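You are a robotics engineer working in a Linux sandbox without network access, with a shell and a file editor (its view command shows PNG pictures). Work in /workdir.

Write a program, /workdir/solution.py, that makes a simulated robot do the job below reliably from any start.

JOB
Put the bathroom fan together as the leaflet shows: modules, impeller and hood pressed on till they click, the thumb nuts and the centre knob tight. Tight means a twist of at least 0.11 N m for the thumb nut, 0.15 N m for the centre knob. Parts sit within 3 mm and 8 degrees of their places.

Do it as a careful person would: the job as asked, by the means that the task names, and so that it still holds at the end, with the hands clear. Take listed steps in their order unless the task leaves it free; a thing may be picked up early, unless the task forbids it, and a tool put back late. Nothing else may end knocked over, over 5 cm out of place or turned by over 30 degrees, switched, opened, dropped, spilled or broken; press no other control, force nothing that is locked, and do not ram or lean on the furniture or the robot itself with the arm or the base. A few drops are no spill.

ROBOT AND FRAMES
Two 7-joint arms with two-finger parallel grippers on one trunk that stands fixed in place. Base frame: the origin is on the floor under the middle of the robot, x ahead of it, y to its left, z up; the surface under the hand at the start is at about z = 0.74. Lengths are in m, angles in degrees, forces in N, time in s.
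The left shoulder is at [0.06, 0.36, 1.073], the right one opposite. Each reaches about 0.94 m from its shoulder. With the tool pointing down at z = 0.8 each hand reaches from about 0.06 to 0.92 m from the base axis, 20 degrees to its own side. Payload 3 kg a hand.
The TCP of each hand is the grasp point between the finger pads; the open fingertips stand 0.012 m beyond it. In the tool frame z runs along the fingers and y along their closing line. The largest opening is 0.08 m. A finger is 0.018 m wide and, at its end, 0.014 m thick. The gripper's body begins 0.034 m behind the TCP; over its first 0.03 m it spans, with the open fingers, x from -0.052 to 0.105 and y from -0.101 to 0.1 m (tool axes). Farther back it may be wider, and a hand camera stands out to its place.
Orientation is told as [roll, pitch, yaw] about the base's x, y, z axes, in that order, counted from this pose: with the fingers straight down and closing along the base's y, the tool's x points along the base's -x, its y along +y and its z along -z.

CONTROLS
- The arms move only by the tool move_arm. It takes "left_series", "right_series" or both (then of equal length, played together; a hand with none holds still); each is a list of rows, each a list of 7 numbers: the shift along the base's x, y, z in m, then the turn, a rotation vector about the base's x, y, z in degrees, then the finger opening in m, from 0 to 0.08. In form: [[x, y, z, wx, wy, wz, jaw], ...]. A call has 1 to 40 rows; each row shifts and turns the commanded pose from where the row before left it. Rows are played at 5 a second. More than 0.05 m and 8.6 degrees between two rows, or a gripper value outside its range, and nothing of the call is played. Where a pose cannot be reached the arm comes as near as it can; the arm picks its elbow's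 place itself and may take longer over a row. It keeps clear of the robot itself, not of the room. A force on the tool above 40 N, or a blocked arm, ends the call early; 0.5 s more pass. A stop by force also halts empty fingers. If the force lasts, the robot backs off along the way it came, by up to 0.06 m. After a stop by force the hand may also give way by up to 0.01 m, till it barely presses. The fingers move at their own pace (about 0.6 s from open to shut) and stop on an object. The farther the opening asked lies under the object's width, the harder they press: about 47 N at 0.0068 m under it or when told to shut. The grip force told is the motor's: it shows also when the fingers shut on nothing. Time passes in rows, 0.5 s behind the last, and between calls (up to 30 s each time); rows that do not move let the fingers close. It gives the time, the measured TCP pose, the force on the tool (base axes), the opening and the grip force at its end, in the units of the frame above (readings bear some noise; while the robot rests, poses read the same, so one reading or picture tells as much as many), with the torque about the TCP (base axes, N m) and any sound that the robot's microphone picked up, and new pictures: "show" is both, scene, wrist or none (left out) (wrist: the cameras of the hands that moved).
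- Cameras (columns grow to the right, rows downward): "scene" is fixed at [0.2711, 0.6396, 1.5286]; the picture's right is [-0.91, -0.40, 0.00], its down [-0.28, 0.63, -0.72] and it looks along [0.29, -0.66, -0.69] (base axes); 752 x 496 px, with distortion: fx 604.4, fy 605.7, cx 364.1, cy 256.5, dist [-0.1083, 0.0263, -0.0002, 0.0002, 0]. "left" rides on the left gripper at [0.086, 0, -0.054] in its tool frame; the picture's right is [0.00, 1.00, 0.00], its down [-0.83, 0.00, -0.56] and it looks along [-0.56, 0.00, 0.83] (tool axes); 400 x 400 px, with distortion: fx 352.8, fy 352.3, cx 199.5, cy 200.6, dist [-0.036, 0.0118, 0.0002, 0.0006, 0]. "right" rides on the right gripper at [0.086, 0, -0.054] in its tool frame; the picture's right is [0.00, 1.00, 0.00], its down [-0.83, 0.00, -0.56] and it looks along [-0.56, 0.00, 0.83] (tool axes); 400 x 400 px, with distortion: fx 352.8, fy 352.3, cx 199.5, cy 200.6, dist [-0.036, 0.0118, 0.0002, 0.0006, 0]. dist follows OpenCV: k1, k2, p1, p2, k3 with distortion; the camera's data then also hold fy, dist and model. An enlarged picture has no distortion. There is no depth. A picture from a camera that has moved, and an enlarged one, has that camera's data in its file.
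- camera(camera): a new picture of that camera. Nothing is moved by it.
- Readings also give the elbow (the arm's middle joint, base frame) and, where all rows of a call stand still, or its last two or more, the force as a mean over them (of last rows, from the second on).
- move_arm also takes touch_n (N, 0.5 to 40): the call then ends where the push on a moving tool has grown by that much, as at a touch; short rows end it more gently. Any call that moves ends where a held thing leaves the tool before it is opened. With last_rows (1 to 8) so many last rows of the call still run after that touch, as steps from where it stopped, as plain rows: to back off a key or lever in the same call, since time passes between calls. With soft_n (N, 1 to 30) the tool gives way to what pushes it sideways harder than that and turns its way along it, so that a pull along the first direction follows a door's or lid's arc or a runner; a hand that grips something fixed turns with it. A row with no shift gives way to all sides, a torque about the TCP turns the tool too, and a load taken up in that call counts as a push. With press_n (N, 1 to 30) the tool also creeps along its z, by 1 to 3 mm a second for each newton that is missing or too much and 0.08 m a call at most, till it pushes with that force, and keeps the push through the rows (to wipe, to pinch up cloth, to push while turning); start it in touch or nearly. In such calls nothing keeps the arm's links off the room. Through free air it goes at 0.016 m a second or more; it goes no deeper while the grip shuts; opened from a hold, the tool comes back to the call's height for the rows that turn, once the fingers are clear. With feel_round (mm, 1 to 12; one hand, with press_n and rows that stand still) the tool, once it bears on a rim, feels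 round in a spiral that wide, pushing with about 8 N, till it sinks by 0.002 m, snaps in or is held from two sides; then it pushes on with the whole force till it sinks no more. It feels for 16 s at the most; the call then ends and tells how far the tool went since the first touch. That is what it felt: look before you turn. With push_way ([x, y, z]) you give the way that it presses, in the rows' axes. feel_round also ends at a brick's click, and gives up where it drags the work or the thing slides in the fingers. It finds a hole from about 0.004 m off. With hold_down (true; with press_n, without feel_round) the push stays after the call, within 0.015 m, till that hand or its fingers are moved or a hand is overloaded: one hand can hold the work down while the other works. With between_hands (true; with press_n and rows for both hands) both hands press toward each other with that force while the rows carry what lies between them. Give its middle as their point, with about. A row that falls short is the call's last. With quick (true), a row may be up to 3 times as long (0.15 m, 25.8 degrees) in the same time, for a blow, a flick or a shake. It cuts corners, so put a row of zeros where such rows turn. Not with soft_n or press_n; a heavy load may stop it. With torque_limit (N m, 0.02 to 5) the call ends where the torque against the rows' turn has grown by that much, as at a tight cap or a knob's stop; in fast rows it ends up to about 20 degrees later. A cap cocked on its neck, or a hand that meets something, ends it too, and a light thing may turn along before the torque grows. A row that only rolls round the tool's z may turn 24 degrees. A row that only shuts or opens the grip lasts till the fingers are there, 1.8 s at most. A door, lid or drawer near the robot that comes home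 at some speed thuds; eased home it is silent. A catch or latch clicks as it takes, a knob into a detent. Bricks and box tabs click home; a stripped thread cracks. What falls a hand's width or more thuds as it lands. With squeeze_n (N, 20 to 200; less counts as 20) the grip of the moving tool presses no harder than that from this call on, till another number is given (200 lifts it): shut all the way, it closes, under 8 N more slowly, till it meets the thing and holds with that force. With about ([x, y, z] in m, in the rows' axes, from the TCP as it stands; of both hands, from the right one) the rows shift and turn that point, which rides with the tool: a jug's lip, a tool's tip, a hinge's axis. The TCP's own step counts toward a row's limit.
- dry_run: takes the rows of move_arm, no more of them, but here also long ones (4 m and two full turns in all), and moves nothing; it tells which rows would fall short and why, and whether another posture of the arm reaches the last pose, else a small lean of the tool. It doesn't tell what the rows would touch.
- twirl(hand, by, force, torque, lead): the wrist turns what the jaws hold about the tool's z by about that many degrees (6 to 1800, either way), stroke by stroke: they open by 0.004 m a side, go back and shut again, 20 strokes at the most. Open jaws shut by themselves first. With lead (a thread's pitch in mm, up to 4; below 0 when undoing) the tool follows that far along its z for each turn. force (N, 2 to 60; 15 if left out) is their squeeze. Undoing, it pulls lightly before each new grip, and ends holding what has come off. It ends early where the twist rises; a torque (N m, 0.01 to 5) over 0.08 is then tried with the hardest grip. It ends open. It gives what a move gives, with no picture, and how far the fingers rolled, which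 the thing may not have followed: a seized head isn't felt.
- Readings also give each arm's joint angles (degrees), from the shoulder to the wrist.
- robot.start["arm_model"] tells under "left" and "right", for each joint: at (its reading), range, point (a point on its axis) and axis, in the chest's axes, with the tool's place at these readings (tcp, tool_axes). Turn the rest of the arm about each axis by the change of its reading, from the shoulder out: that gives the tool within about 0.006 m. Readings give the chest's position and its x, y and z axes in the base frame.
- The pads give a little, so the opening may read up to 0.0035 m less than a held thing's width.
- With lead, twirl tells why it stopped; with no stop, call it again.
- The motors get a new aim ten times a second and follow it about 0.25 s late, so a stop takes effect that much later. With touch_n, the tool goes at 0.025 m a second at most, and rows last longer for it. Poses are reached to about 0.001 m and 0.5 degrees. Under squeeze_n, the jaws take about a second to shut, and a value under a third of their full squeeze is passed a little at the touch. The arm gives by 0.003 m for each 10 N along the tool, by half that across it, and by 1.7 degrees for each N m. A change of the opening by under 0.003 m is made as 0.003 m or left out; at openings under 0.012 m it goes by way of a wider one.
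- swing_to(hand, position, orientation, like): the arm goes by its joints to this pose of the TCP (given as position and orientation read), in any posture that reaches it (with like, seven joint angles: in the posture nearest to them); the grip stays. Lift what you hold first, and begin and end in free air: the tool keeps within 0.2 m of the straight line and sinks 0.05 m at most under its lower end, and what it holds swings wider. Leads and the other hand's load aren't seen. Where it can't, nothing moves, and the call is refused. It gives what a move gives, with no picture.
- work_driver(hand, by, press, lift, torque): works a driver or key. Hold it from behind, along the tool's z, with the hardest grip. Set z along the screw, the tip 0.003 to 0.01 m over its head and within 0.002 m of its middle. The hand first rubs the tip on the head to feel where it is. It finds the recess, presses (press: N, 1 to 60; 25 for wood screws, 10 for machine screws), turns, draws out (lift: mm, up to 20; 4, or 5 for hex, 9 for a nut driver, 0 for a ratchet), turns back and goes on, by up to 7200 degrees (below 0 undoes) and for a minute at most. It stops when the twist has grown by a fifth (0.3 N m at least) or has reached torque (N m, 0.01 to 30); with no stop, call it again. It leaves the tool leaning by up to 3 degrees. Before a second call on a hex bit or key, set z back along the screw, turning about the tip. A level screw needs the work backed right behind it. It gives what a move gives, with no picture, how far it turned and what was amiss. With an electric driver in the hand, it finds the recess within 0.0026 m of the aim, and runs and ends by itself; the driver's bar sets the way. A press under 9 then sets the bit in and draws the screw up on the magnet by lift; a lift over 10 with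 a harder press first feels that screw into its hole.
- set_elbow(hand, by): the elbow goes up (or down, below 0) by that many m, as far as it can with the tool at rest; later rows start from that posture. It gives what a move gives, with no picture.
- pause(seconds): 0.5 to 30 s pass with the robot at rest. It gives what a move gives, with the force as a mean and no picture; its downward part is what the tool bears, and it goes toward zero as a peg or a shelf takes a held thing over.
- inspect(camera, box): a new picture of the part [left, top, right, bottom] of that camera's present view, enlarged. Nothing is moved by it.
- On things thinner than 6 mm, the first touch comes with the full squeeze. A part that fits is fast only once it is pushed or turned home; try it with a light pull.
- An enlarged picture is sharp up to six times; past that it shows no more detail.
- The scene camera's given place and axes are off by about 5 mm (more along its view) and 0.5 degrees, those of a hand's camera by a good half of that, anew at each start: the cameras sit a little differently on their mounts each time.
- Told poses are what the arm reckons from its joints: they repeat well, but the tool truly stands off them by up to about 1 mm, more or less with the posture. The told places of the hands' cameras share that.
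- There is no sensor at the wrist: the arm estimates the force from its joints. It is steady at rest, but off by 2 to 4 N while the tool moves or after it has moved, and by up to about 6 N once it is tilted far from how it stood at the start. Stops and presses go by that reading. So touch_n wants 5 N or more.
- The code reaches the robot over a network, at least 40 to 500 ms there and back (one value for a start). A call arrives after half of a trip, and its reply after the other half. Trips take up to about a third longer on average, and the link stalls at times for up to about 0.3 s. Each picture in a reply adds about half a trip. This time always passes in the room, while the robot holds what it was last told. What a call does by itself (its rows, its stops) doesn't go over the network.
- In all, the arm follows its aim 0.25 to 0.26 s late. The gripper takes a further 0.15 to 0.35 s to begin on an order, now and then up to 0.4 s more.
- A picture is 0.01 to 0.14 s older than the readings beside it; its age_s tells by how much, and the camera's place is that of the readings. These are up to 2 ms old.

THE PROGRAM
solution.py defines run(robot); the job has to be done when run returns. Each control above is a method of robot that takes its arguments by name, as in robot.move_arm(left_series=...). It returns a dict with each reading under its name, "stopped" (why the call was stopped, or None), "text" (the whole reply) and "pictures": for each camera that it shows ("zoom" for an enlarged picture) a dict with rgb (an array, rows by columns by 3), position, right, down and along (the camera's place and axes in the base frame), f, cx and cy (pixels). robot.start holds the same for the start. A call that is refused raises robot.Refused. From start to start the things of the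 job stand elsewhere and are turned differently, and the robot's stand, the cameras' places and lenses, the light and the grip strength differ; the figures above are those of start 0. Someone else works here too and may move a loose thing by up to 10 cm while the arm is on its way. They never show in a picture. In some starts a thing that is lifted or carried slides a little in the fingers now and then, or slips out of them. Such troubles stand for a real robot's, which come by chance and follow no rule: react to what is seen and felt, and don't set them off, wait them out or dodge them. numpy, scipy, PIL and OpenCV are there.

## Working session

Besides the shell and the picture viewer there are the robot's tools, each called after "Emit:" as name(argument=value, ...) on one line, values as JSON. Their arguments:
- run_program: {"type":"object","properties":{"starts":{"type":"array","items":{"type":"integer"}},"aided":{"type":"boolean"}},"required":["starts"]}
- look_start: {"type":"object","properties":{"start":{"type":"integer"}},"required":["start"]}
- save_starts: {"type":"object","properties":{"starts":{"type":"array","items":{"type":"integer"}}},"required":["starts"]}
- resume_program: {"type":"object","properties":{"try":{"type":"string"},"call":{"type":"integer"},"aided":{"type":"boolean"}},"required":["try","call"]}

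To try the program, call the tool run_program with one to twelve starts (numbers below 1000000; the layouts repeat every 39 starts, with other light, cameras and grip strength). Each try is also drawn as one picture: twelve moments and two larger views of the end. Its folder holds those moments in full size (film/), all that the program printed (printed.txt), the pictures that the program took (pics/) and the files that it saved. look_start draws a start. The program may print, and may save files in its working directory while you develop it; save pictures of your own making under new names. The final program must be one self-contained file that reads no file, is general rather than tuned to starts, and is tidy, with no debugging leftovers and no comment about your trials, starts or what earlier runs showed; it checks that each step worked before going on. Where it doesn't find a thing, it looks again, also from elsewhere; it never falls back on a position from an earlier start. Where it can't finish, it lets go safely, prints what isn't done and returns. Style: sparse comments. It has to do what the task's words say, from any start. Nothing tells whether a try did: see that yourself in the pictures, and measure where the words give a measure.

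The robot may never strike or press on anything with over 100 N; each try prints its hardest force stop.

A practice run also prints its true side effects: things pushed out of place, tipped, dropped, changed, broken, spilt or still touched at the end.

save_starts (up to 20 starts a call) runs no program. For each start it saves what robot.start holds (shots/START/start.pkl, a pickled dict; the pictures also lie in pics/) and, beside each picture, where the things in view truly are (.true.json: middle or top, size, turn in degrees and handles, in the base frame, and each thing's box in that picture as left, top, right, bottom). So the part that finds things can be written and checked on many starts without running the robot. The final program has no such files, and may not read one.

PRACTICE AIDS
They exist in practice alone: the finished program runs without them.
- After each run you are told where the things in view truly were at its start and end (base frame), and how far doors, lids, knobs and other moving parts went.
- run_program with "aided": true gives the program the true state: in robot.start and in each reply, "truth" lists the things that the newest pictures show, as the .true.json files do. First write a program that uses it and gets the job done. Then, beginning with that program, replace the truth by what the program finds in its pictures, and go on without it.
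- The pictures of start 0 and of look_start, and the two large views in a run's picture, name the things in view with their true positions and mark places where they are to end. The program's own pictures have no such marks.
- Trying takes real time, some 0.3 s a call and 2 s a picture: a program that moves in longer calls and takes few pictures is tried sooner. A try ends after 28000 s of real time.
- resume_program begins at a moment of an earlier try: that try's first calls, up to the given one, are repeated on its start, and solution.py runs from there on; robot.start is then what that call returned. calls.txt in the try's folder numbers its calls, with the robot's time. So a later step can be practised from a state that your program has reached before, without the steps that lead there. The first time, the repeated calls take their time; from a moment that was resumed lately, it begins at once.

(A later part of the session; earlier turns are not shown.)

```bash
cd /workdir; cat dev/src/30_vision.py
```

```text
# ---------------------------------------------------------------- measuring in pictures

Fit = namedtuple("Fit", "pose support seen")


class View:
    """An undistorted picture, its camera, and the shapes and poses of what may stand in the way."""

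    def __init__(self, picture, mount, blockers):
        u, _, v = np.linalg.svd(np.array([picture[k] for k in ("right", "down", "along")], float).T)
        self.told = shift(*(np.array(picture["position"]) * 1000 - TABLE))
        self.told[:3, :3] = u @ v
        self.pose = self.told @ mount
        self.f, self.centre = picture["f"], np.array([picture["cx"], picture["cy"]])
        self.image = cv2.GaussianBlur(picture["rgb"].astype(np.float32), (0, 0), 0.8)
        self.size = np.array(self.image.shape[1::-1])
        self.blockers = blockers

    def project(self, points):
        local = (points - self.pose[:3, 3]) @ self.pose[:3, :3]
        return local[..., :2] / np.maximum(local[..., 2:], 1.0) * self.f + self.centre

    def scale(self, point):
        return self.f / norm(point - self.pose[:3, 3])

    def shows(self, pixels):
        return np.all((pixels > 3) & (pixels < self.size - 4), -1)

    def uncovered(self):
        mask = np.ones(self.image.shape[:2], np.float32)
        for shape, pose in self.blockers:
            for solid in shape.solids:
                pixels = np.clip(self.project(place(pose, solid)), -9000, 9000)
                cv2.fillConvexPoly(mask, cv2.convexHull(pixels.round().astype(np.int32)), 0)
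        return cv2.erode(mask, np.ones((3, 3)))


def sample(image, pixels):
    pixels = pixels.astype(np.float32)
    return cv2.remap(image, pixels[..., 0], pixels[..., 1], cv2.INTER_LINEAR, borderMode=cv2.BORDER_REPLICATE)


def candidates(view, kind, most):
    """Places where the picture has a kind's colours, the likeliest first."""
    free = view.uncovered()
    tones = np.log(view.image + 12) @ np.array([BRIGHT, (1, 0, -1), GREEN], np.float32).T
    half = len(free) // 2
    far = tones[half:][free[half:] > 0]
    if not len(far):
        return []
    low, high = np.percentile(far[:, 0], (10, 45))
    tones -= np.median(far[(far[:, 0] >= low) & (far[:, 0] <= high)], 0)
    z, *rings = kind.patches
    grid = np.stack(np.meshgrid(np.arange(260, 1160, 2), np.arange(-800, 800, 2), [z]), -1)[:, :, 0]
    pixels = view.project(grid)
    shown, score = sample(free, pixels) * view.shows(pixels), 1.0
    for inner, outer, tone in rings:
        like = np.exp(-0.5 * np.sum(((tones - tone[:3]) / tone[3:]) ** 2, 2)).astype(np.float32)
        steps = np.arange(-(outer // 2), outer // 2 + 1) * 2
        distance = np.hypot(*np.meshgrid(steps, steps))
        ring = ((distance >= inner) & (distance <= outer)).astype(np.float32)
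        seen, alike = (cv2.filter2D(part, -1, ring / ring.sum()) for part in (shown, shown * sample(like, pixels)))
        score = score * np.maximum(alike, 0) / np.maximum(seen, 0.4 if tone is TABLE_TONE else 0.85)
    score, found = score ** (1 / len(rings)), []
    while len(found) < most and score.max() > 0.3:
        found.append(grid.reshape(-1, 3)[score.argmax()] * (1, 1, 0))
        score[norm((grid - found[-1])[..., :2], axis=2) < kind.shape.radius + 4] = 0
    return found


def visible(view, kind, pose):
    """The model's samples that the camera sees, with their pixels and outward normals there."""
    eye, points = view.pose[:3, 3], place(pose, kind.edges[:, 0])
    tangent, out, face, other = np.moveaxis(kind.edges[:, 1:5] @ pose[:3, :3].T, 1, 0)
    sight = (points - eye) / norm(points - eye, axis=1, keepdims=True)
    a, b = np.sum(sight * face, 1), np.sum(sight * other, 1)
    pixels = view.project(points)
    keep = np.where(np.all(face == other, 1), a < -0.1, a * b < 0) & view.shows(pixels)
    for shape, at in [(kind.shape, pose), *view.blockers]:
        near = keep & (norm(np.cross(sight, place(at, shape.middle) - eye), axis=1) < shape.radius)
        if near.any():
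            keep[near] = ~shape.hides(at, points[near], eye)
    along = view.project(points + 0.1 * tangent) - pixels
    normals = along[:, ::-1] * (1, -1) / (norm(along, axis=1, keepdims=True) + 1e-9)
    normals *= np.sign(np.sum(normals * (view.project(points + 0.1 * out) - pixels), 1))[:, None]
    return kind.edges[keep], pixels[keep], normals[keep]


def contrast(step, colours):
    """Strength of a colour step (samples x trials x rgb) in the sense that each sample expects."""
    signed = np.einsum("nsk,nk->ns", step, colours)
    return np.where(colours.any(1)[:, None], signed, norm(step, axis=2) / 2)


def match(view, kind, pose, window):
    """Looks across each visible sample for its edge. Gives model points, pixels found, normals, count."""
    edges, pixels, normals = visible(view, kind, pose)
    if not len(edges):
        return np.zeros((0, 3)), np.zeros((0, 2)), np.zeros((0, 2)), 0
    steps = np.arange(-window - 1, window + 1.01, 0.5)
    track = pixels[:, None] + normals[:, None] * steps[:, None]
    aside = normals[:, None, ::-1] * (1.5, -1.5)
    profile = sum(sample(view.image, track + k * aside) for k in (-1, 0, 1)) / 3
    strength = contrast(profile[:, :-2] - profile[:, 2:], edges[:, 5])
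    best = np.argmax(strength[:, 1:-1], 1) + 1
    a, b, c = (strength[np.arange(len(best)), best + k] for k in (-1, 0, 1))
    offset = steps[best + 1] + 0.25 * np.clip((a - c) / np.minimum(a - 2 * b + c, -1e-6), -2, 2)
    good = (b > 2.0) & (b >= a) & (b >= c)
    return edges[good, 0], (pixels + normals * offset[:, None])[good], normals[good], len(edges)


def nudge(step):
    return shift(*step[:3]) @ turn(*step[3:])


def adjust(misses, start, spread, width):
    """Robust Gauss-Newton on misses(x), with x held near zero by its expected spread."""
    x, free = start.copy(), np.flatnonzero(spread)
    for _ in range(3):
        miss = misses(x)
        slope = np.stack([(misses(x + 0.01 * np.eye(len(x))[k]) - miss) / 0.01 for k in free], 1)
        weight = 0.3 / (1 + (miss / width) ** 2) / width ** 2
        prior = 1 / spread[free] ** 2
        x[free] -= np.linalg.solve(slope.T @ (slope * weight[:, None]) + np.diag(prior),
                                   slope.T @ (weight * miss) + prior * x[free])
    return x


def fit(view, kind, pose, spread, reach=2.0, frame=None):
    """Refines a pose that is within reach mm. spread: how far it may shift and turn in frame's axes."""
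    middle = place(pose, kind.shape.middle)
    frame = shift(*middle) if frame is None else frame
    spread, x, rest, scale = np.array(spread, float), np.zeros(6), inv(frame) @ pose, view.scale(middle)

    def moved(x):
        return frame @ nudge(x) @ rest

    def misses(x):
        return np.sum((view.project(place(moved(x), points)) - pixels) * normals, 1)

    for window in np.geomspace(max(3.0, reach * scale), max(2.5, 0.4 * scale), 5):
        points, pixels, normals, seen = match(view, kind, moved(x), window)
        x = adjust(misses, x, spread, max(0.6, window / 4))
    return Fit(moved(x), np.sum(np.abs(misses(x)) < max(1.0, 0.25 * scale)) / max(seen, 1), seen)


def snap(view, kind, poses, reach):
    """The best of some poses, each tried at level shifts of up to reach mm."""
    scale = view.scale(poses[0][:3, 3])
    blur = max(1.0, reach * scale / 12)
    image = cv2.GaussianBlur(view.image, (0, 0), blur * 0.7)
    grid = np.arange(-reach, reach + 0.01, blur / scale)
    offsets = np.stack(np.meshgrid(grid, grid, [0.0]), -1).reshape(-1, 3)
    best = (-np.inf, poses[0])
    for pose in poses:
        shown, _, normals = visible(view, kind, pose)
        if len(shown) < 8:
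            continue
        shown, normals = shown[::1 + len(shown) // 120], normals[::1 + len(shown) // 120, None]
        pixels = view.project(place(pose, shown[:, 0])[:, None] + offsets)
        step = sample(image, pixels - normals * blur) - sample(image, pixels + normals * blur)
        score = (np.tanh(contrast(step, shown[:, 5]) / 20) * view.shows(pixels)).sum(0) / (len(shown) + 8)
        if score.max() > best[0]:
            best = (score.max(), shift(*offsets[score.argmax()]) @ pose)
    return best[1]


def settle(view, kind, poses, reach):
    """Finds a thing that rests at its known height, within reach mm of one of some poses."""
    pose = snap(view, kind, poses, reach)
    if reach > 25:
        pose = snap(view, kind, [spun(pose, a, pose[:3, 3]) for a in range(-6, 7, 2)], reach / 6)
    return fit(view, kind, pose, (5, 5, 0.05, 0, 0, 3 if kind.period or lean(pose) > 45 else 0), 2 + reach / 40)


def calibrate(views, kind, pose, mount):
    """The camera's true seat on its mount, from several views of one thing that stands on the table."""
    spread = np.array([3, 3, 3, 0.3, 0.3, 0.3] + [9, 9, 0, 0, 0, 9] + [0.25, 0.25, 0.25] * len(views), float)
    x = np.concatenate([mount[:3, 3], rotvec(mount), np.zeros(len(spread) - 6)])
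    own = [fit(view, kind, snap(view, kind, [pose], 12), (5, 5, 5, 0.5, 0.5, 2), 3.0).pose for view in views]
    found = [match(view, kind, at, 2.5) for view, at in zip(views, own)]

    def misses(x):
        rows = []
        for view, (points, pixels, normals, _), error in zip(views, found, x[12:].reshape(-1, 3)):
            view.pose = shift(*error) @ view.told @ nudge(x[:6])
            rows.append(np.sum((view.project(place(pose @ nudge(x[6:12]), points)) - pixels) * normals, 1))
        return np.concatenate(rows)

    for width in (8.0, 2.0, 0.6):
        x = adjust(misses, x, spread, width)
    return nudge(x[:6]), pose @ nudge(x[6:12]), np.median(np.abs(misses(x)))
```

```bash
cd /workdir; cat dev/src/40_arm.py dev/src/50_plan.py
```

```text
# ---------------------------------------------------------------- one arm

CAMERA = np.array([[0, -0.828, -0.5607, 86], [1, 0, 0, 0], [0, -0.5607, 0.828, -54], [0, 0, 0, 1]])
STRETCH = 712.0     # the farthest that the wrist gets from the shoulder
SWING = 150.0       # how far the hand turns either way from the middle of its range
FINGER = lattice((-9.5, 9.5), (-1, 16), (-10, 12), 4.5), lattice((-12, 12), (3, 27), (-35, -10), 8)
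BODY = np.vstack([lattice((-22, 22), (-104, 104), (-50, -35), 10), lattice((-32, 32), (-104, 104), (-105, -50), 12),
                  lattice((-54, -30), (-45, 45), (-82, -46), 10), lattice((-45, 45), (-45, 45), (-200, -105), 18),
                  place(CAMERA, lattice((-24, 24), (-13, 13), (-26, 0), 9))])


def fingers(gap):
    return [(solid + Y * gap / 2) * (1, side, 1) for solid in FINGER for side in (1, -1)]


class Arm:
    def __init__(self, robot, side):
        self.robot, self.side = robot, side
        self.sign = 1 if side == "left" else -1
        self.shoulder = np.array([60.0, 360 * self.sign, 333])
        self.lens = robot.start["pictures"].get(side) or robot.camera(camera=side)["pictures"][side]
        self.mount = np.eye(4)
        self.heard = ""
        self.load, self.hold, self.width = None, None, 0.0
        self.take(robot.start)
        self.aim, self.jaw = self.pose, 80.0

    def take(self, reply):
        self.pose = shift(*(np.array(reply[self.side + "_position"]) * 1000 - TABLE))
        self.pose[:3, :3] = Rotation.from_euler("xyz", reply[self.side + "_orientation"], degrees=True).as_matrix()
        self.pose = self.pose @ DOWN
        self.gap = reply[self.side + "_finger_gap"] * 1000
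        self.force = np.array(reply[self.side + "_wrist_force"])
        self.twist = reply[self.side + "_wrist_torque"][2]
        self.joints = np.array(reply[self.side + "_joint angles"])
        self.stop = reply["stopped"] or ("out of reach" if "out of reach" in reply["text"] else None)
        self.heard += " ".join(row for row in reply["text"].split("\n") if "heard" in row)
        if self.load:
            self.load.pose = self.pose @ self.hold

    @property
    def at(self):
        return self.pose[:3, 3]

    @property
    def holding(self):
        return -6 < self.gap - self.width < 2

    @property
    def wound_up(self):
        return abs(self.joints[2]) > 80

    @property
    def level_frame(self):
        """A level frame at the TCP with y along the fingers' closing line."""
        return flat(*self.at, heading(self.pose[:3, 1]) - 90)

    def middle_yaw(self, poses):
        return heading(poses[..., :3, 3] - self.shoulder) - 45 * self.sign

    def yaw(self, poses):
        """The turn about the vertical, counted so that the wrist never passes through its stop."""
        upright, middle = poses @ DOWN, self.middle_yaw(poses)
        angle = np.arctan2(upright[..., 1, 0] - upright[..., 0, 1], upright[..., 0, 0] + upright[..., 1, 1])
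        return middle + wrap(np.degrees(angle) - middle)

    def wrist(self, poses):
        axis = poses[..., :3, 2]
        flange = poses[..., :3, 3] - 207 * axis
        out = flange - self.shoulder
        out -= np.sum(out * axis, -1, keepdims=True) * axis
        return flange - 88 * out / norm(out, axis=-1, keepdims=True)

    def stretch(self, poses):
        return norm(self.wrist(poses) - self.shoulder, axis=-1)

    def drawn_in(self, pose):
        """The pose, or one nearer to the shoulder if it is out of reach."""
        return shift(*spoke(heading(self.shoulder - pose[:3, 3])) * 1.15 * excess(self.stretch(pose), STRETCH)) @ pose

    def between(self, a, b, pace=45.0):
        """Poses from a to b, a row apart."""
        a, b = (np.r_[p[:3, 3], self.yaw(p), rotvec(turn(z=-self.yaw(p)) @ p @ DOWN)] for p in (a, b))
        n = int(np.ceil(max(1, norm((b - a)[:3]) / pace, norm((b - a)[3:]) / 8)))
        return [flat(*v[:4]) @ turn(*v[4:]) @ DOWN for v in np.linspace(a, b, n + 1)[1:]]

    def play(self, poses, **options):
        """Moves through poses. Tells whether the last one was reached without a stop."""
        rows = [np.r_[(b - a)[:3, 3] / 1000, rotvec(b @ inv(a)), self.jaw / 1000].round(7).tolist()
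                for a, b in zip([self.aim, *poses], poses)]
        for first in range(0, len(rows), 40):
            self.take(self.robot.move_arm(**{self.side + "_series": rows[first:first + 40]}, **options))
            if self.stop:
                self.aim = self.pose
                return False
        self.aim = poses[-1]
        return True

    def go(self, *goals, pace=45.0, **options):
        """Moves through free air."""
        legs = [self.between(a, b, pace) for a, b in zip([self.aim, *goals], goals)]
        if not self.play(sum(legs, []), **options):
            raise Trouble(f"the {self.side} hand was stopped: {self.stop}")
        # The readings scatter about the commanded pose, so half the difference is taken for drift.
        self.aim = self.aim @ nudge(np.r_[(inv(self.aim) @ self.pose)[:3, 3], rotvec(inv(self.aim) @ self.pose)] / 2)

    def feel(self, goal, force=7.0):
        """Moves until it touches something. Tells whether it did."""
        return not self.play(self.between(self.aim, goal, 2.2), touch_n=force)

    def roll(self, angle, pace, **options):
        """Turns the upright hand about its own axis."""
        steps = np.linspace(0, angle, int(abs(angle) / pace + 0.999) + 1)[1:]
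        return not len(steps) or self.play([self.aim @ turn(z=-step) for step in steps], **options)

    def grip(self, opening, **options):
        self.jaw = opening
        self.play([self.aim], **options)

    def unwind(self):
        """Brings the shoulder back to its usual posture, with the hand ending where it is."""
        like = [-self.sign * heading(self.at - self.shoulder), 15, 0, 110, 0, 55, self.joints[6]]
        orientation = Rotation.from_matrix((self.pose @ DOWN)[:3, :3]).as_euler("xyz", degrees=True)
        with suppress(self.robot.Refused):
            self.take(self.robot.swing_to(hand=self.side, position=((self.at + TABLE) / 1000).tolist(),
                                          orientation=orientation.tolist(), like=np.round(like, 1).tolist()))
            self.aim = self.pose

    def twirl(self, angle, torque):
        """Screws down what is between the fingers, and backs off. Gives the angle and whether the torque was met."""
        reply = self.robot.twirl(hand=self.side, by=angle, torque=torque, lead=PITCH)
        self.take(reply)
        self.aim, self.jaw = self.pose, self.gap
        rolled = re.search(r"fingers rolled: (-?[\d.]+)", reply["text"])
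        reached = "twist" in (self.stop or "")
        self.play([shift(z=25) @ self.aim])
        self.roll(-self.sign * (self.joints[6] + 45), 20)
        return float(rolled[1]) if rolled else 0.0, reached

    def picture(self, point=None, radius=None):
        """The whole picture, or an enlargement about a point."""
        size = np.array(self.lens["rgb"].shape[1::-1])
        box = np.r_[0, 0, size]
        if point is not None:
            local = place(inv(self.pose @ CAMERA @ self.mount), point)
            local[2] = max(local[2], 1.0)
            half = np.clip(self.lens["f"] * radius / local[2], 34, size.min() / 2)
            middle = local[:2] / local[2] * self.lens["f"] + (self.lens["cx"], self.lens["cy"])
            middle = np.clip(middle, half, size - half)
            box = np.r_[middle - half, middle + half]
        return self.robot.inspect(camera=self.side, box=box.round().astype(int).tolist())["pictures"]["zoom"]

# ---------------------------------------------------------------- where the hands can go

@dataclass(eq=False)
class Thing:
    kind: Kind
    pose: np.ndarray
    mounted: bool = False

    @property
    def middle(self):
        return place(self.pose, self.kind.shape.middle * Z)

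    @property
    def corners(self):
        return place(self.pose, self.kind.shape.corners)

    @property
    def outline(self):
        ring = cv2.convexHull(self.corners[:, :2].astype(np.float32))[:, 0]
        sides = zip(ring, np.roll(ring, 1, 0))
        return np.vstack([np.linspace(a, b, int(norm(b - a) / 12) + 1, endpoint=False) for a, b in sides])


CELL, CORNER, CELLS = 2.0, np.array([100, -900]), np.array([600, 900])


def cells(points):
    return np.stack([(points[..., k] - CORNER[k]) / CELL for k in (0, 1)], -1).astype(np.float32)


def read(values, points):
    """What a map of the table holds at some points."""
    rows = cells(points).reshape(len(points), -1, 2)
    return cv2.remap(values, rows, None, cv2.INTER_NEAREST).reshape(points.shape[:-1])


def solids(things):
    return [place(thing.pose, solid) for thing in things for solid in thing.kind.shape.solids]


def chart(bodies):
    """A map of the table with the height of the highest solid at each place."""
    heights = np.zeros(CELLS[::-1], np.float32)
    for solid in sorted(bodies, key=lambda solid: solid[:, 2].max()):
        cv2.fillConvexPoly(heights, cv2.convexHull(cells(solid).round().astype(np.int32)), float(solid[:, 2].max()))
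    return heights


def distances(marked):
    return cv2.distanceTransform((~marked).astype(np.uint8), cv2.DIST_L2, 5) * CELL


class Relief:
    """The heights of some things, also widened by margins."""

    def __init__(self, things):
        disc = cv2.getStructuringElement(cv2.MORPH_ELLIPSE, (7, 7))
        self.wide = {0: chart(solids(things))}
        for narrow, margin in ((0, 6), (6, 12), (12, 60)):
            self.wide[margin] = cv2.dilate(self.wide[narrow], disc, iterations=(margin - narrow) // 6)

    def clearance(self, points, margin):
        return (points[..., 2] - read(self.wide[margin], points)).min(-1)

    def under_forearm(self, arm, poses):
        wrist = arm.wrist(poses)
        return self.clearance(wrist[:, None] + (arm.shoulder - wrist)[:, None] * [[0], [0.1], [0.2]], 60) - 55

    def costs(self, arm, poses, opening):
        """How awkward some hand poses are; infinite for those that are out of reach or in something."""
        stretch, swing = arm.stretch(poses), np.abs(arm.yaw(poses) - arm.middle_yaw(poses))
        across = -arm.sign * poses[:, 1, 3]
        cost = (lean(poses @ DOWN) / 7) ** 2 + excess(stretch, 670) / 2 + swing / 60 + excess(across, 60) / 10
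        cost[(stretch > STRETCH) | (swing > SWING) | (across > 240)] = np.inf
        left = np.isfinite(cost)
        if not left.any():
            return cost
        tips, body = (place_all(poses[left], points) for points in (np.vstack(fingers(opening)), BODY))
        outer = place_all(poses[left], np.vstack(fingers(opening + 12)))
        hit = (self.clearance(tips, 0) < 0.5) | (self.clearance(body, 6) < 4) | (self.under_forearm(arm, poses[left]) < 0)
        cost[left] += np.where(hit, np.inf, 12 * (self.clearance(outer, 6) < 0.5) + 12 * (self.clearance(body, 12) < 9))
        return cost

    def lift(self, arm, poses):
        """By how much each of some poses has to rise for the hand and its load to pass over everything."""
        points = [BODY, *fingers(max(arm.jaw, arm.gap))]
        if arm.load:
            corners = arm.load.kind.shape.corners
            points.append(place(arm.hold, lattice(*zip(corners.min(0), corners.max(0)), 14)))
        return 14 - np.minimum(self.clearance(place_all(poses, np.vstack(points)), 12), self.under_forearm(arm, poses))


def tilted(point, yaws, tilts=(-52, -46, -40, -33, -26, *range(-20, 21, 5), 26, 33)):
    """Hand poses whose fingertips reach down to a point."""
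    return np.array([tool(*point[:2], point[2] + spoke(abs(tilt)) @ (12, 9, 0), yaw, tilt)
                     for yaw in yaws for tilt in tilts])


def grasps(thing):
    """Groups of hand poses that hold a thing, each with the width between the fingers."""
    kind, pose = thing.kind, thing.pose
    upright = lean(pose) < 45
    if upright and kind.widths[0] == kind.widths[1]:
        return [(tilted(place(pose, Z * (kind.grip - 12)), range(0, 360, 10)), kind.widths[0])]
    groups = []
    for k, width in enumerate(kind.widths):
        if abs(pose[2, k]) < 0.3:
            point = place(pose, Z * (kind.grip - 12))
            if not upright:
                point = place(pose, Z * kind.widths[2] * (0.5 if k == 2 else 0.87))
                point[2] = max(point[2] - 6.5, thing.corners[:, 2].min() + 1.5)
            groups.append((tilted(point, heading(pose[:3, k]) + np.array([90, -90])), width))
    return groups


def turns(pose, kind, period=None):
    """A pose in each of the turns that make no difference."""
    return np.array([spun(pose, a, pose[:3, 3]) for a in range(0, 360, period or kind.period or 15)])
```

```bash
cd /workdir; cat dev/src/60_bench.py
```

```text
# ---------------------------------------------------------------- finding, picking and carrying

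Plan = namedtuple("Plan", "cost thing arm grasp width goal")
VANTAGES = ((660, -60), (520, -320), (520, 320), (430, 150), (660, 60), (430, -150), (690, 450), (690, -450))


class Bench:
    """The two arms and what is known of the things on the table."""

    def __init__(self, robot):
        self.arms = Arm(robot, "left"), Arm(robot, "right")
        self.arm = None
        self.things = []
        self.shunned = []
        self.inland = None

    def all_of(self, kind):
        return [thing for thing in self.things if thing.kind is kind]

    def others(self, but):
        return [thing for thing in self.things if thing is not but]

    def arm_for(self, point):
        return min(self.arms, key=lambda arm: apart(arm.shoulder, point))

    def use(self, arm):
        if self.arm not in (arm, None):
            self.park()
        self.arm = arm

    def park(self):
        self.travel(tool(640, 520 * self.arm.sign, 250))
        if self.arm.wound_up:
            self.arm.unwind()

    def travel(self, goal):
        """Goes over whatever is in the way. A load is carried no higher than it has to be."""
        arm = self.arm
        path = np.array([arm.aim, *arm.between(arm.aim, goal, 14)])
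        needed = 150 + Relief(self.others(arm.load)).lift(arm, np.array([arm.drawn_in(level(p, 150)) for p in path]))
        steps = np.arange(len(path))
        away = np.abs(steps - steps[:, None])
        heights = (needed - (12 if arm.load else 3) * excess(away, 3)).max(1)
        ends = np.maximum(path[0, 2, 3] - 12 * steps, path[-1, 2, 3] - 12 * steps[::-1]) if arm.load else path[:, 2, 3]
        path = [arm.drawn_in(level(pose, z)) for pose, z in zip(path, np.maximum(heights, ends))]
        rise = arm.between(arm.aim, path[0], 30)
        self.follow(*rise, rise[-1], *path[2:-1:2], path[-1], path[-1], *arm.between(path[-1], goal, 25))

    def follow(self, *poses, **options):
        try:
            self.arm.go(*poses, **options)
        except Trouble:
            self.shunned.append(poses[-1])
            raise

    def rise(self, by=60):
        self.arm.go(self.arm.drawn_in(shift(z=by) @ self.arm.aim), pace=30)

    # -------- looking

    def look(self, point=None, radius=None, but=None):
        arm = self.arm
        blockers = [(thing.kind.shape, thing.pose) for thing in self.others(but)]
        return View(arm.picture(point, radius), arm.mount, [*blockers, (Shape(*fingers(arm.gap)), arm.pose)])

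    def look_at(self, thing, margin):
        return self.look(thing.middle, thing.kind.shape.radius + margin, thing)

    def viewpoints(self, point, distance, tilts):
        """Free hand poses that have a point in the middle of the picture, the handiest first."""
        poses = [tool(0, 0, 0, yaw, tilt) for yaw in range(0, 360, 15) for tilt in tilts]
        poses = np.array([shift(*(point - place(pose @ CAMERA, Z * distance))) @ pose for pose in poses])
        cost = Relief(self.others(self.arm.load)).costs(self.arm, shift(z=-20) @ poses, 80)
        cost[self.arm.stretch(poses) > STRETCH - 10] = np.inf
        return poses[np.argsort(cost)[:np.isfinite(cost).sum()]]

    def overlook(self, point, distance):
        poses = self.viewpoints(point, distance, (-15, 0, 15))
        if not len(poses):
            raise Trouble("there is no place to look from")
        self.travel(poses[0])

    def see(self, thing, reach=8, least=0.45):
        """Measures a resting thing anew. Tells whether it is still there."""
        angles = range(-6, 7, 3) if thing.kind.period or lean(thing.pose) > 45 else [0]
        poses = [spun(thing.pose, a, thing.middle) for a in angles]
        found = settle(self.look_at(thing, reach + 4), thing.kind, poses, reach)
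        if found.support < least or found.seen < 12:
            return False
        thing.pose = found.pose
        return True

    def identify(self, kind, spot, reach=22):
        """The thing of a kind that lies about a spot, if there is one."""
        view = self.look(spot + kind.shape.middle * Z, kind.shape.radius + reach)
        fits = []
        for rest in kind.rests:
            period = kind.period if lean(rest) < 45 else 360
            for sector in np.array_split(np.arange(0, period or 1, 7.5), 4 if period == 360 else 1):
                fits.append(settle(view, kind, [flat(*spot, a) @ rest for a in sector], reach))
        best = max(fits, key=lambda found: found.support * found.seen / (found.seen + 10))
        return Thing(kind, best.pose) if best.support > 0.5 and best.seen > 0.08 * len(kind.edges) else None

    def missing(self, kinds):
        return [kind for kind in kinds if len(self.all_of(kind)) < kind.count]

    def scan(self, kinds):
        view = self.look()
        for kind in self.missing(kinds):
            if kind is LEAFLET:
                self.find_leaflet(view)
                continue
            for spot in candidates(view, kind, kind.count + 1):
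                thing = self.missing([kind]) and self.identify(kind, spot)
                if thing and not read(chart(solids(self.things)), thing.middle[None])[0]:
                    self.things.append(thing)
                    view.blockers.append((kind.shape, thing.pose))

    def find_leaflet(self, view):
        for plate in self.all_of(PLATE):
            if abs(self.arm.at[1]) < 100:
                found = settle(view, LEAFLET, [flat(*plate.middle[:2] + (290, 0), 0, a) for a in range(-24, 25, 6)], 170)
                if found.support > 0.55:
                    self.things.append(Thing(LEAFLET, found.pose))

    def gather(self, kinds):
        """Looks from one place after another till all things of some kinds are found."""
        for yaw, height in ((0, 430), (-45, 380), (45, 380)):
            for x, y in sorted(VANTAGES, key=lambda at: at[1] * self.arm.sign < 0):
                if self.missing(kinds):
                    self.use(self.arm_for(np.array([x, y, 0])))
                    self.travel(self.arm.drawn_in(tool(x, y, height, yaw, -14)))
                    self.scan(kinds)
        if self.missing(kinds):
            raise Trouble("cannot find the " + ", ".join(kind.name for kind in self.missing(kinds)))

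    def seek(self, thing):
        """Finds a thing that is no longer where it was."""
        self.things.remove(thing)
        self.overlook(thing.middle * (1, 1, 0), 380)
        self.scan([thing.kind])
        self.gather([thing.kind])

    def calibrate(self, plate):
        arm = self.arm
        poses = self.viewpoints(plate.middle, 270, (0, 12))
        yaws, views = arm.yaw(poses) - arm.yaw(poses[0]), []
        for wanted in np.linspace(max(yaws.min(), -90), min(yaws.max(), 90), 4):
            self.travel(poses[np.argmin(np.abs(yaws - wanted) + np.arange(len(poses)) / 2)])
            views.append(self.look_at(plate, 0))
        mount, pose, miss = calibrate(views, PLATE, plate.pose, arm.mount)
        if miss > 0.6:
            raise Trouble(f"the {arm.side} camera's views do not agree")
        arm.mount, plate.pose = mount, pose

    def survey(self):
        for arm in self.arms:
            self.use(arm)
        self.gather(LANDMARKS)
        for arm in sorted(self.arms, key=lambda arm: arm is not self.arm):
            self.use(arm)
            self.calibrate(self.all_of(PLATE)[0])
        self.gather(KINDS)
        self.inland = distances(chart([np.vstack([thing.corners for thing in self.things])]) == 0)

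    # -------- planning

    def dislike(self, poses):
        """An extra cost for hand poses like those that have failed."""
        cost = np.zeros(len(poses))
        for bad in self.shunned:
            cost += 40 * ((apart(poses[:, :3, 3], bad[:3, 3]) < 25) & (norm(poses[:, :3, :3] - bad[:3, :3], axis=(1, 2)) < 0.6))
        return cost

    def plan(self, thing, goals, extra=0.0, most_tilt=60):
        """The handiest way to take a thing to one of some poses, or None."""
        before, after, best = Relief(self.things), Relief(self.others(thing)), None
        for arm, (poses, width) in itertools.product(self.arms, grasps(thing)):
            picks = before.costs(arm, poses, width + 12) + self.dislike(poses) + 3 * (arm is not self.arm)
            for k in np.argsort(picks):
                if picks[k] >= (best.cost if best else np.inf):
                    break
                ends = goals @ inv(thing.pose) @ poses[k]
                if lean(ends[0] @ DOWN) > most_tilt:
                    continue
                cost = picks[k] + after.costs(arm, ends, width + 8) + self.dislike(ends) + extra
                cost += np.abs(arm.yaw(ends) - arm.yaw(poses[k])) / 90
                if cost.min() < (best.cost if best else np.inf):
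                    best = Plan(cost.min(), thing, arm, poses[k], width, goals[cost.argmin()])
        return best

    def open_places(self, thing, rest, towards, avoid=()):
        """Poses on free parts of the table, where the arm that works at a point reaches well, and their costs."""
        spots = block(range(300, 900, 10), range(-600, 600, 10), [0])
        radius = apart(thing.corners, thing.middle).max()
        room = read(distances(chart([*solids(self.others(thing)), *avoid]) > 0), spots) - radius
        cost = excess(70, room) + apart(spots, thing.middle) / 20
        cost += excess(apart(spots, self.arm_for(towards).shoulder), 680) / 2
        cost[(room < 12) | (read(self.inland, spots) < radius)] = np.inf
        goals, costs = [], []
        while len(goals) < 8 * 24 and np.isfinite(cost.min()):
            spot = spots[cost.argmin()]
            goals += [flat(*spot, a) @ rest for a in range(0, 360, 15)]
            costs += [cost.min()] * 24
            cost[apart(spots, spot) < 70] = np.inf
        if not goals:
            raise Trouble(f"there is no room to put the {thing.kind.name} down")
        return np.array(goals), np.array(costs)

    # -------- handling

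    def take_hold(self, plan):
        """Grips a thing. Gives False if it turns out to lie otherwise than was planned for."""
        thing, kind, planned = plan.thing, plan.thing.kind, plan.thing.pose
        self.use(plan.arm)
        arm = self.arm
        arm.jaw = plan.width + 12
        self.travel(shift(z=55) @ plan.grasp)
        if arm.wound_up:
            self.park()
            self.travel(shift(z=55) @ plan.grasp)
        if not self.see(thing):
            self.seek(thing)
            return False
        grasp = thing.pose @ inv(planned) @ plan.grasp
        if apart(grasp[:3, 3], plan.grasp[:3, 3]) > 5:
            return False
        self.follow(shift(z=55) @ grasp, grasp, touch_n=12)
        arm.width = plan.width
        arm.grip(0, squeeze_n=kind.squeeze)
        if not arm.holding:
            raise Trouble(f"the fingers did not close on the {kind.name}")
        across = arm.level_frame[:3, 1]
        thing.pose = shift(*across * (across @ (arm.at - thing.middle))) @ thing.pose
        if kind.soft and lean(thing.pose) < 45:
            thing.pose = flat(*thing.pose[:3, 3], heading(across) - 90)
        arm.load, arm.hold = thing, inv(arm.pose) @ thing.pose
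        return True

    def see_load(self):
        """Measures how the load lies in the fingers, if it has slid further than the picture may err.

        Tells whether it was made out.
        """
        arm, thing = self.arm, self.arm.load
        if not arm.holding:
            raise Trouble(f"the {thing.kind.name} has slipped out")
        view, frame, kind = self.look_at(thing, 10), arm.level_frame, thing.kind
        if kind.soft:
            kind = replace(kind, edges=kind.edges * [[(1.04, arm.gap / arm.width, 1)] * 2 + [(1, 1, 1)] * 4])
        spread = (2, 0.4, 2, 0.2, 1.5, 2 if kind.period else 0)
        found = fit(view, kind, thing.pose, spread, 3.0, frame)
        if found.support < 0.6:
            starts = [shift(*frame[:3, :3] @ step) @ thing.pose for step in block((-5, 0, 5), [0], (-6, 0))]
            found = max((fit(view, kind, start, spread, 3.0, frame) for start in starts), key=lambda f: f.support)
        if found.support < 0.45:
            return False
        slid = place(found.pose, thing.kind.shape.middle * Z) - thing.middle
        sight = (thing.middle - view.pose[:3, 3]) / norm(thing.middle - view.pose[:3, 3])
        pose = found.pose
        if norm(np.cross(slid, sight)) < 1.6 and norm(slid) < 4 and lean(inv(thing.pose) @ pose) < 4:
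            pose = spun(thing.pose, wrap(heading((pose @ inv(thing.pose))[:3, 0])), thing.middle)
            pose = shift(*(slid - sight * slid[2] / sight[2]) * (0.6 if found.support > 0.8 else 0.2)) @ pose
        thing.pose, arm.hold = pose, inv(arm.pose) @ pose
        return True

    def let_go(self):
        arm = self.arm
        arm.play([arm.pose])
        arm.load = None
        arm.grip(arm.width + 8)
        self.rise()

    def put_down(self, goal):
        arm, thing = self.arm, self.arm.load
        self.travel(shift(z=16) @ goal @ inv(arm.hold))
        self.see_load()
        hand = goal @ inv(arm.hold)
        if lean(inv(hand) @ arm.pose) > 8:
            hand = level(arm.pose, arm.at[2] - thing.corners[:, 2].min())
        arm.feel(shift(z=-3) @ hand, 5)
        self.let_go()
        thing.pose = goal
        if not self.see(thing):
            self.seek(thing)

    def ferry(self, thing, towards, avoid=()):
        """Takes a thing to a better place: upright if it can, else turned so that it can be stood up next."""
        plan = self.plan(thing, *self.open_places(thing, np.eye(4), towards, avoid))
        if not plan and lean(thing.pose) > 45:
            goals, costs = self.open_places(thing, shift(*-thing.middle[:2]) @ thing.pose, towards, avoid)
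            holds = [(inv(thing.pose) @ pose, width) for poses, width in grasps(thing) for pose in poses]
            relief = Relief(self.others(thing))
            after = [relief.costs(arm, goals @ hold, width + 30) for hold, width in holds for arm in self.arms
                     if place(hold, BODY)[:, 2].min() > 4]
            plan = self.plan(thing, goals, costs + np.min([np.full(len(goals), 500), *after], 0))
        if not plan:
            raise Trouble(f"the {thing.kind.name} cannot be reached")
        if self.take_hold(plan):
            self.put_down(plan.goal)
```

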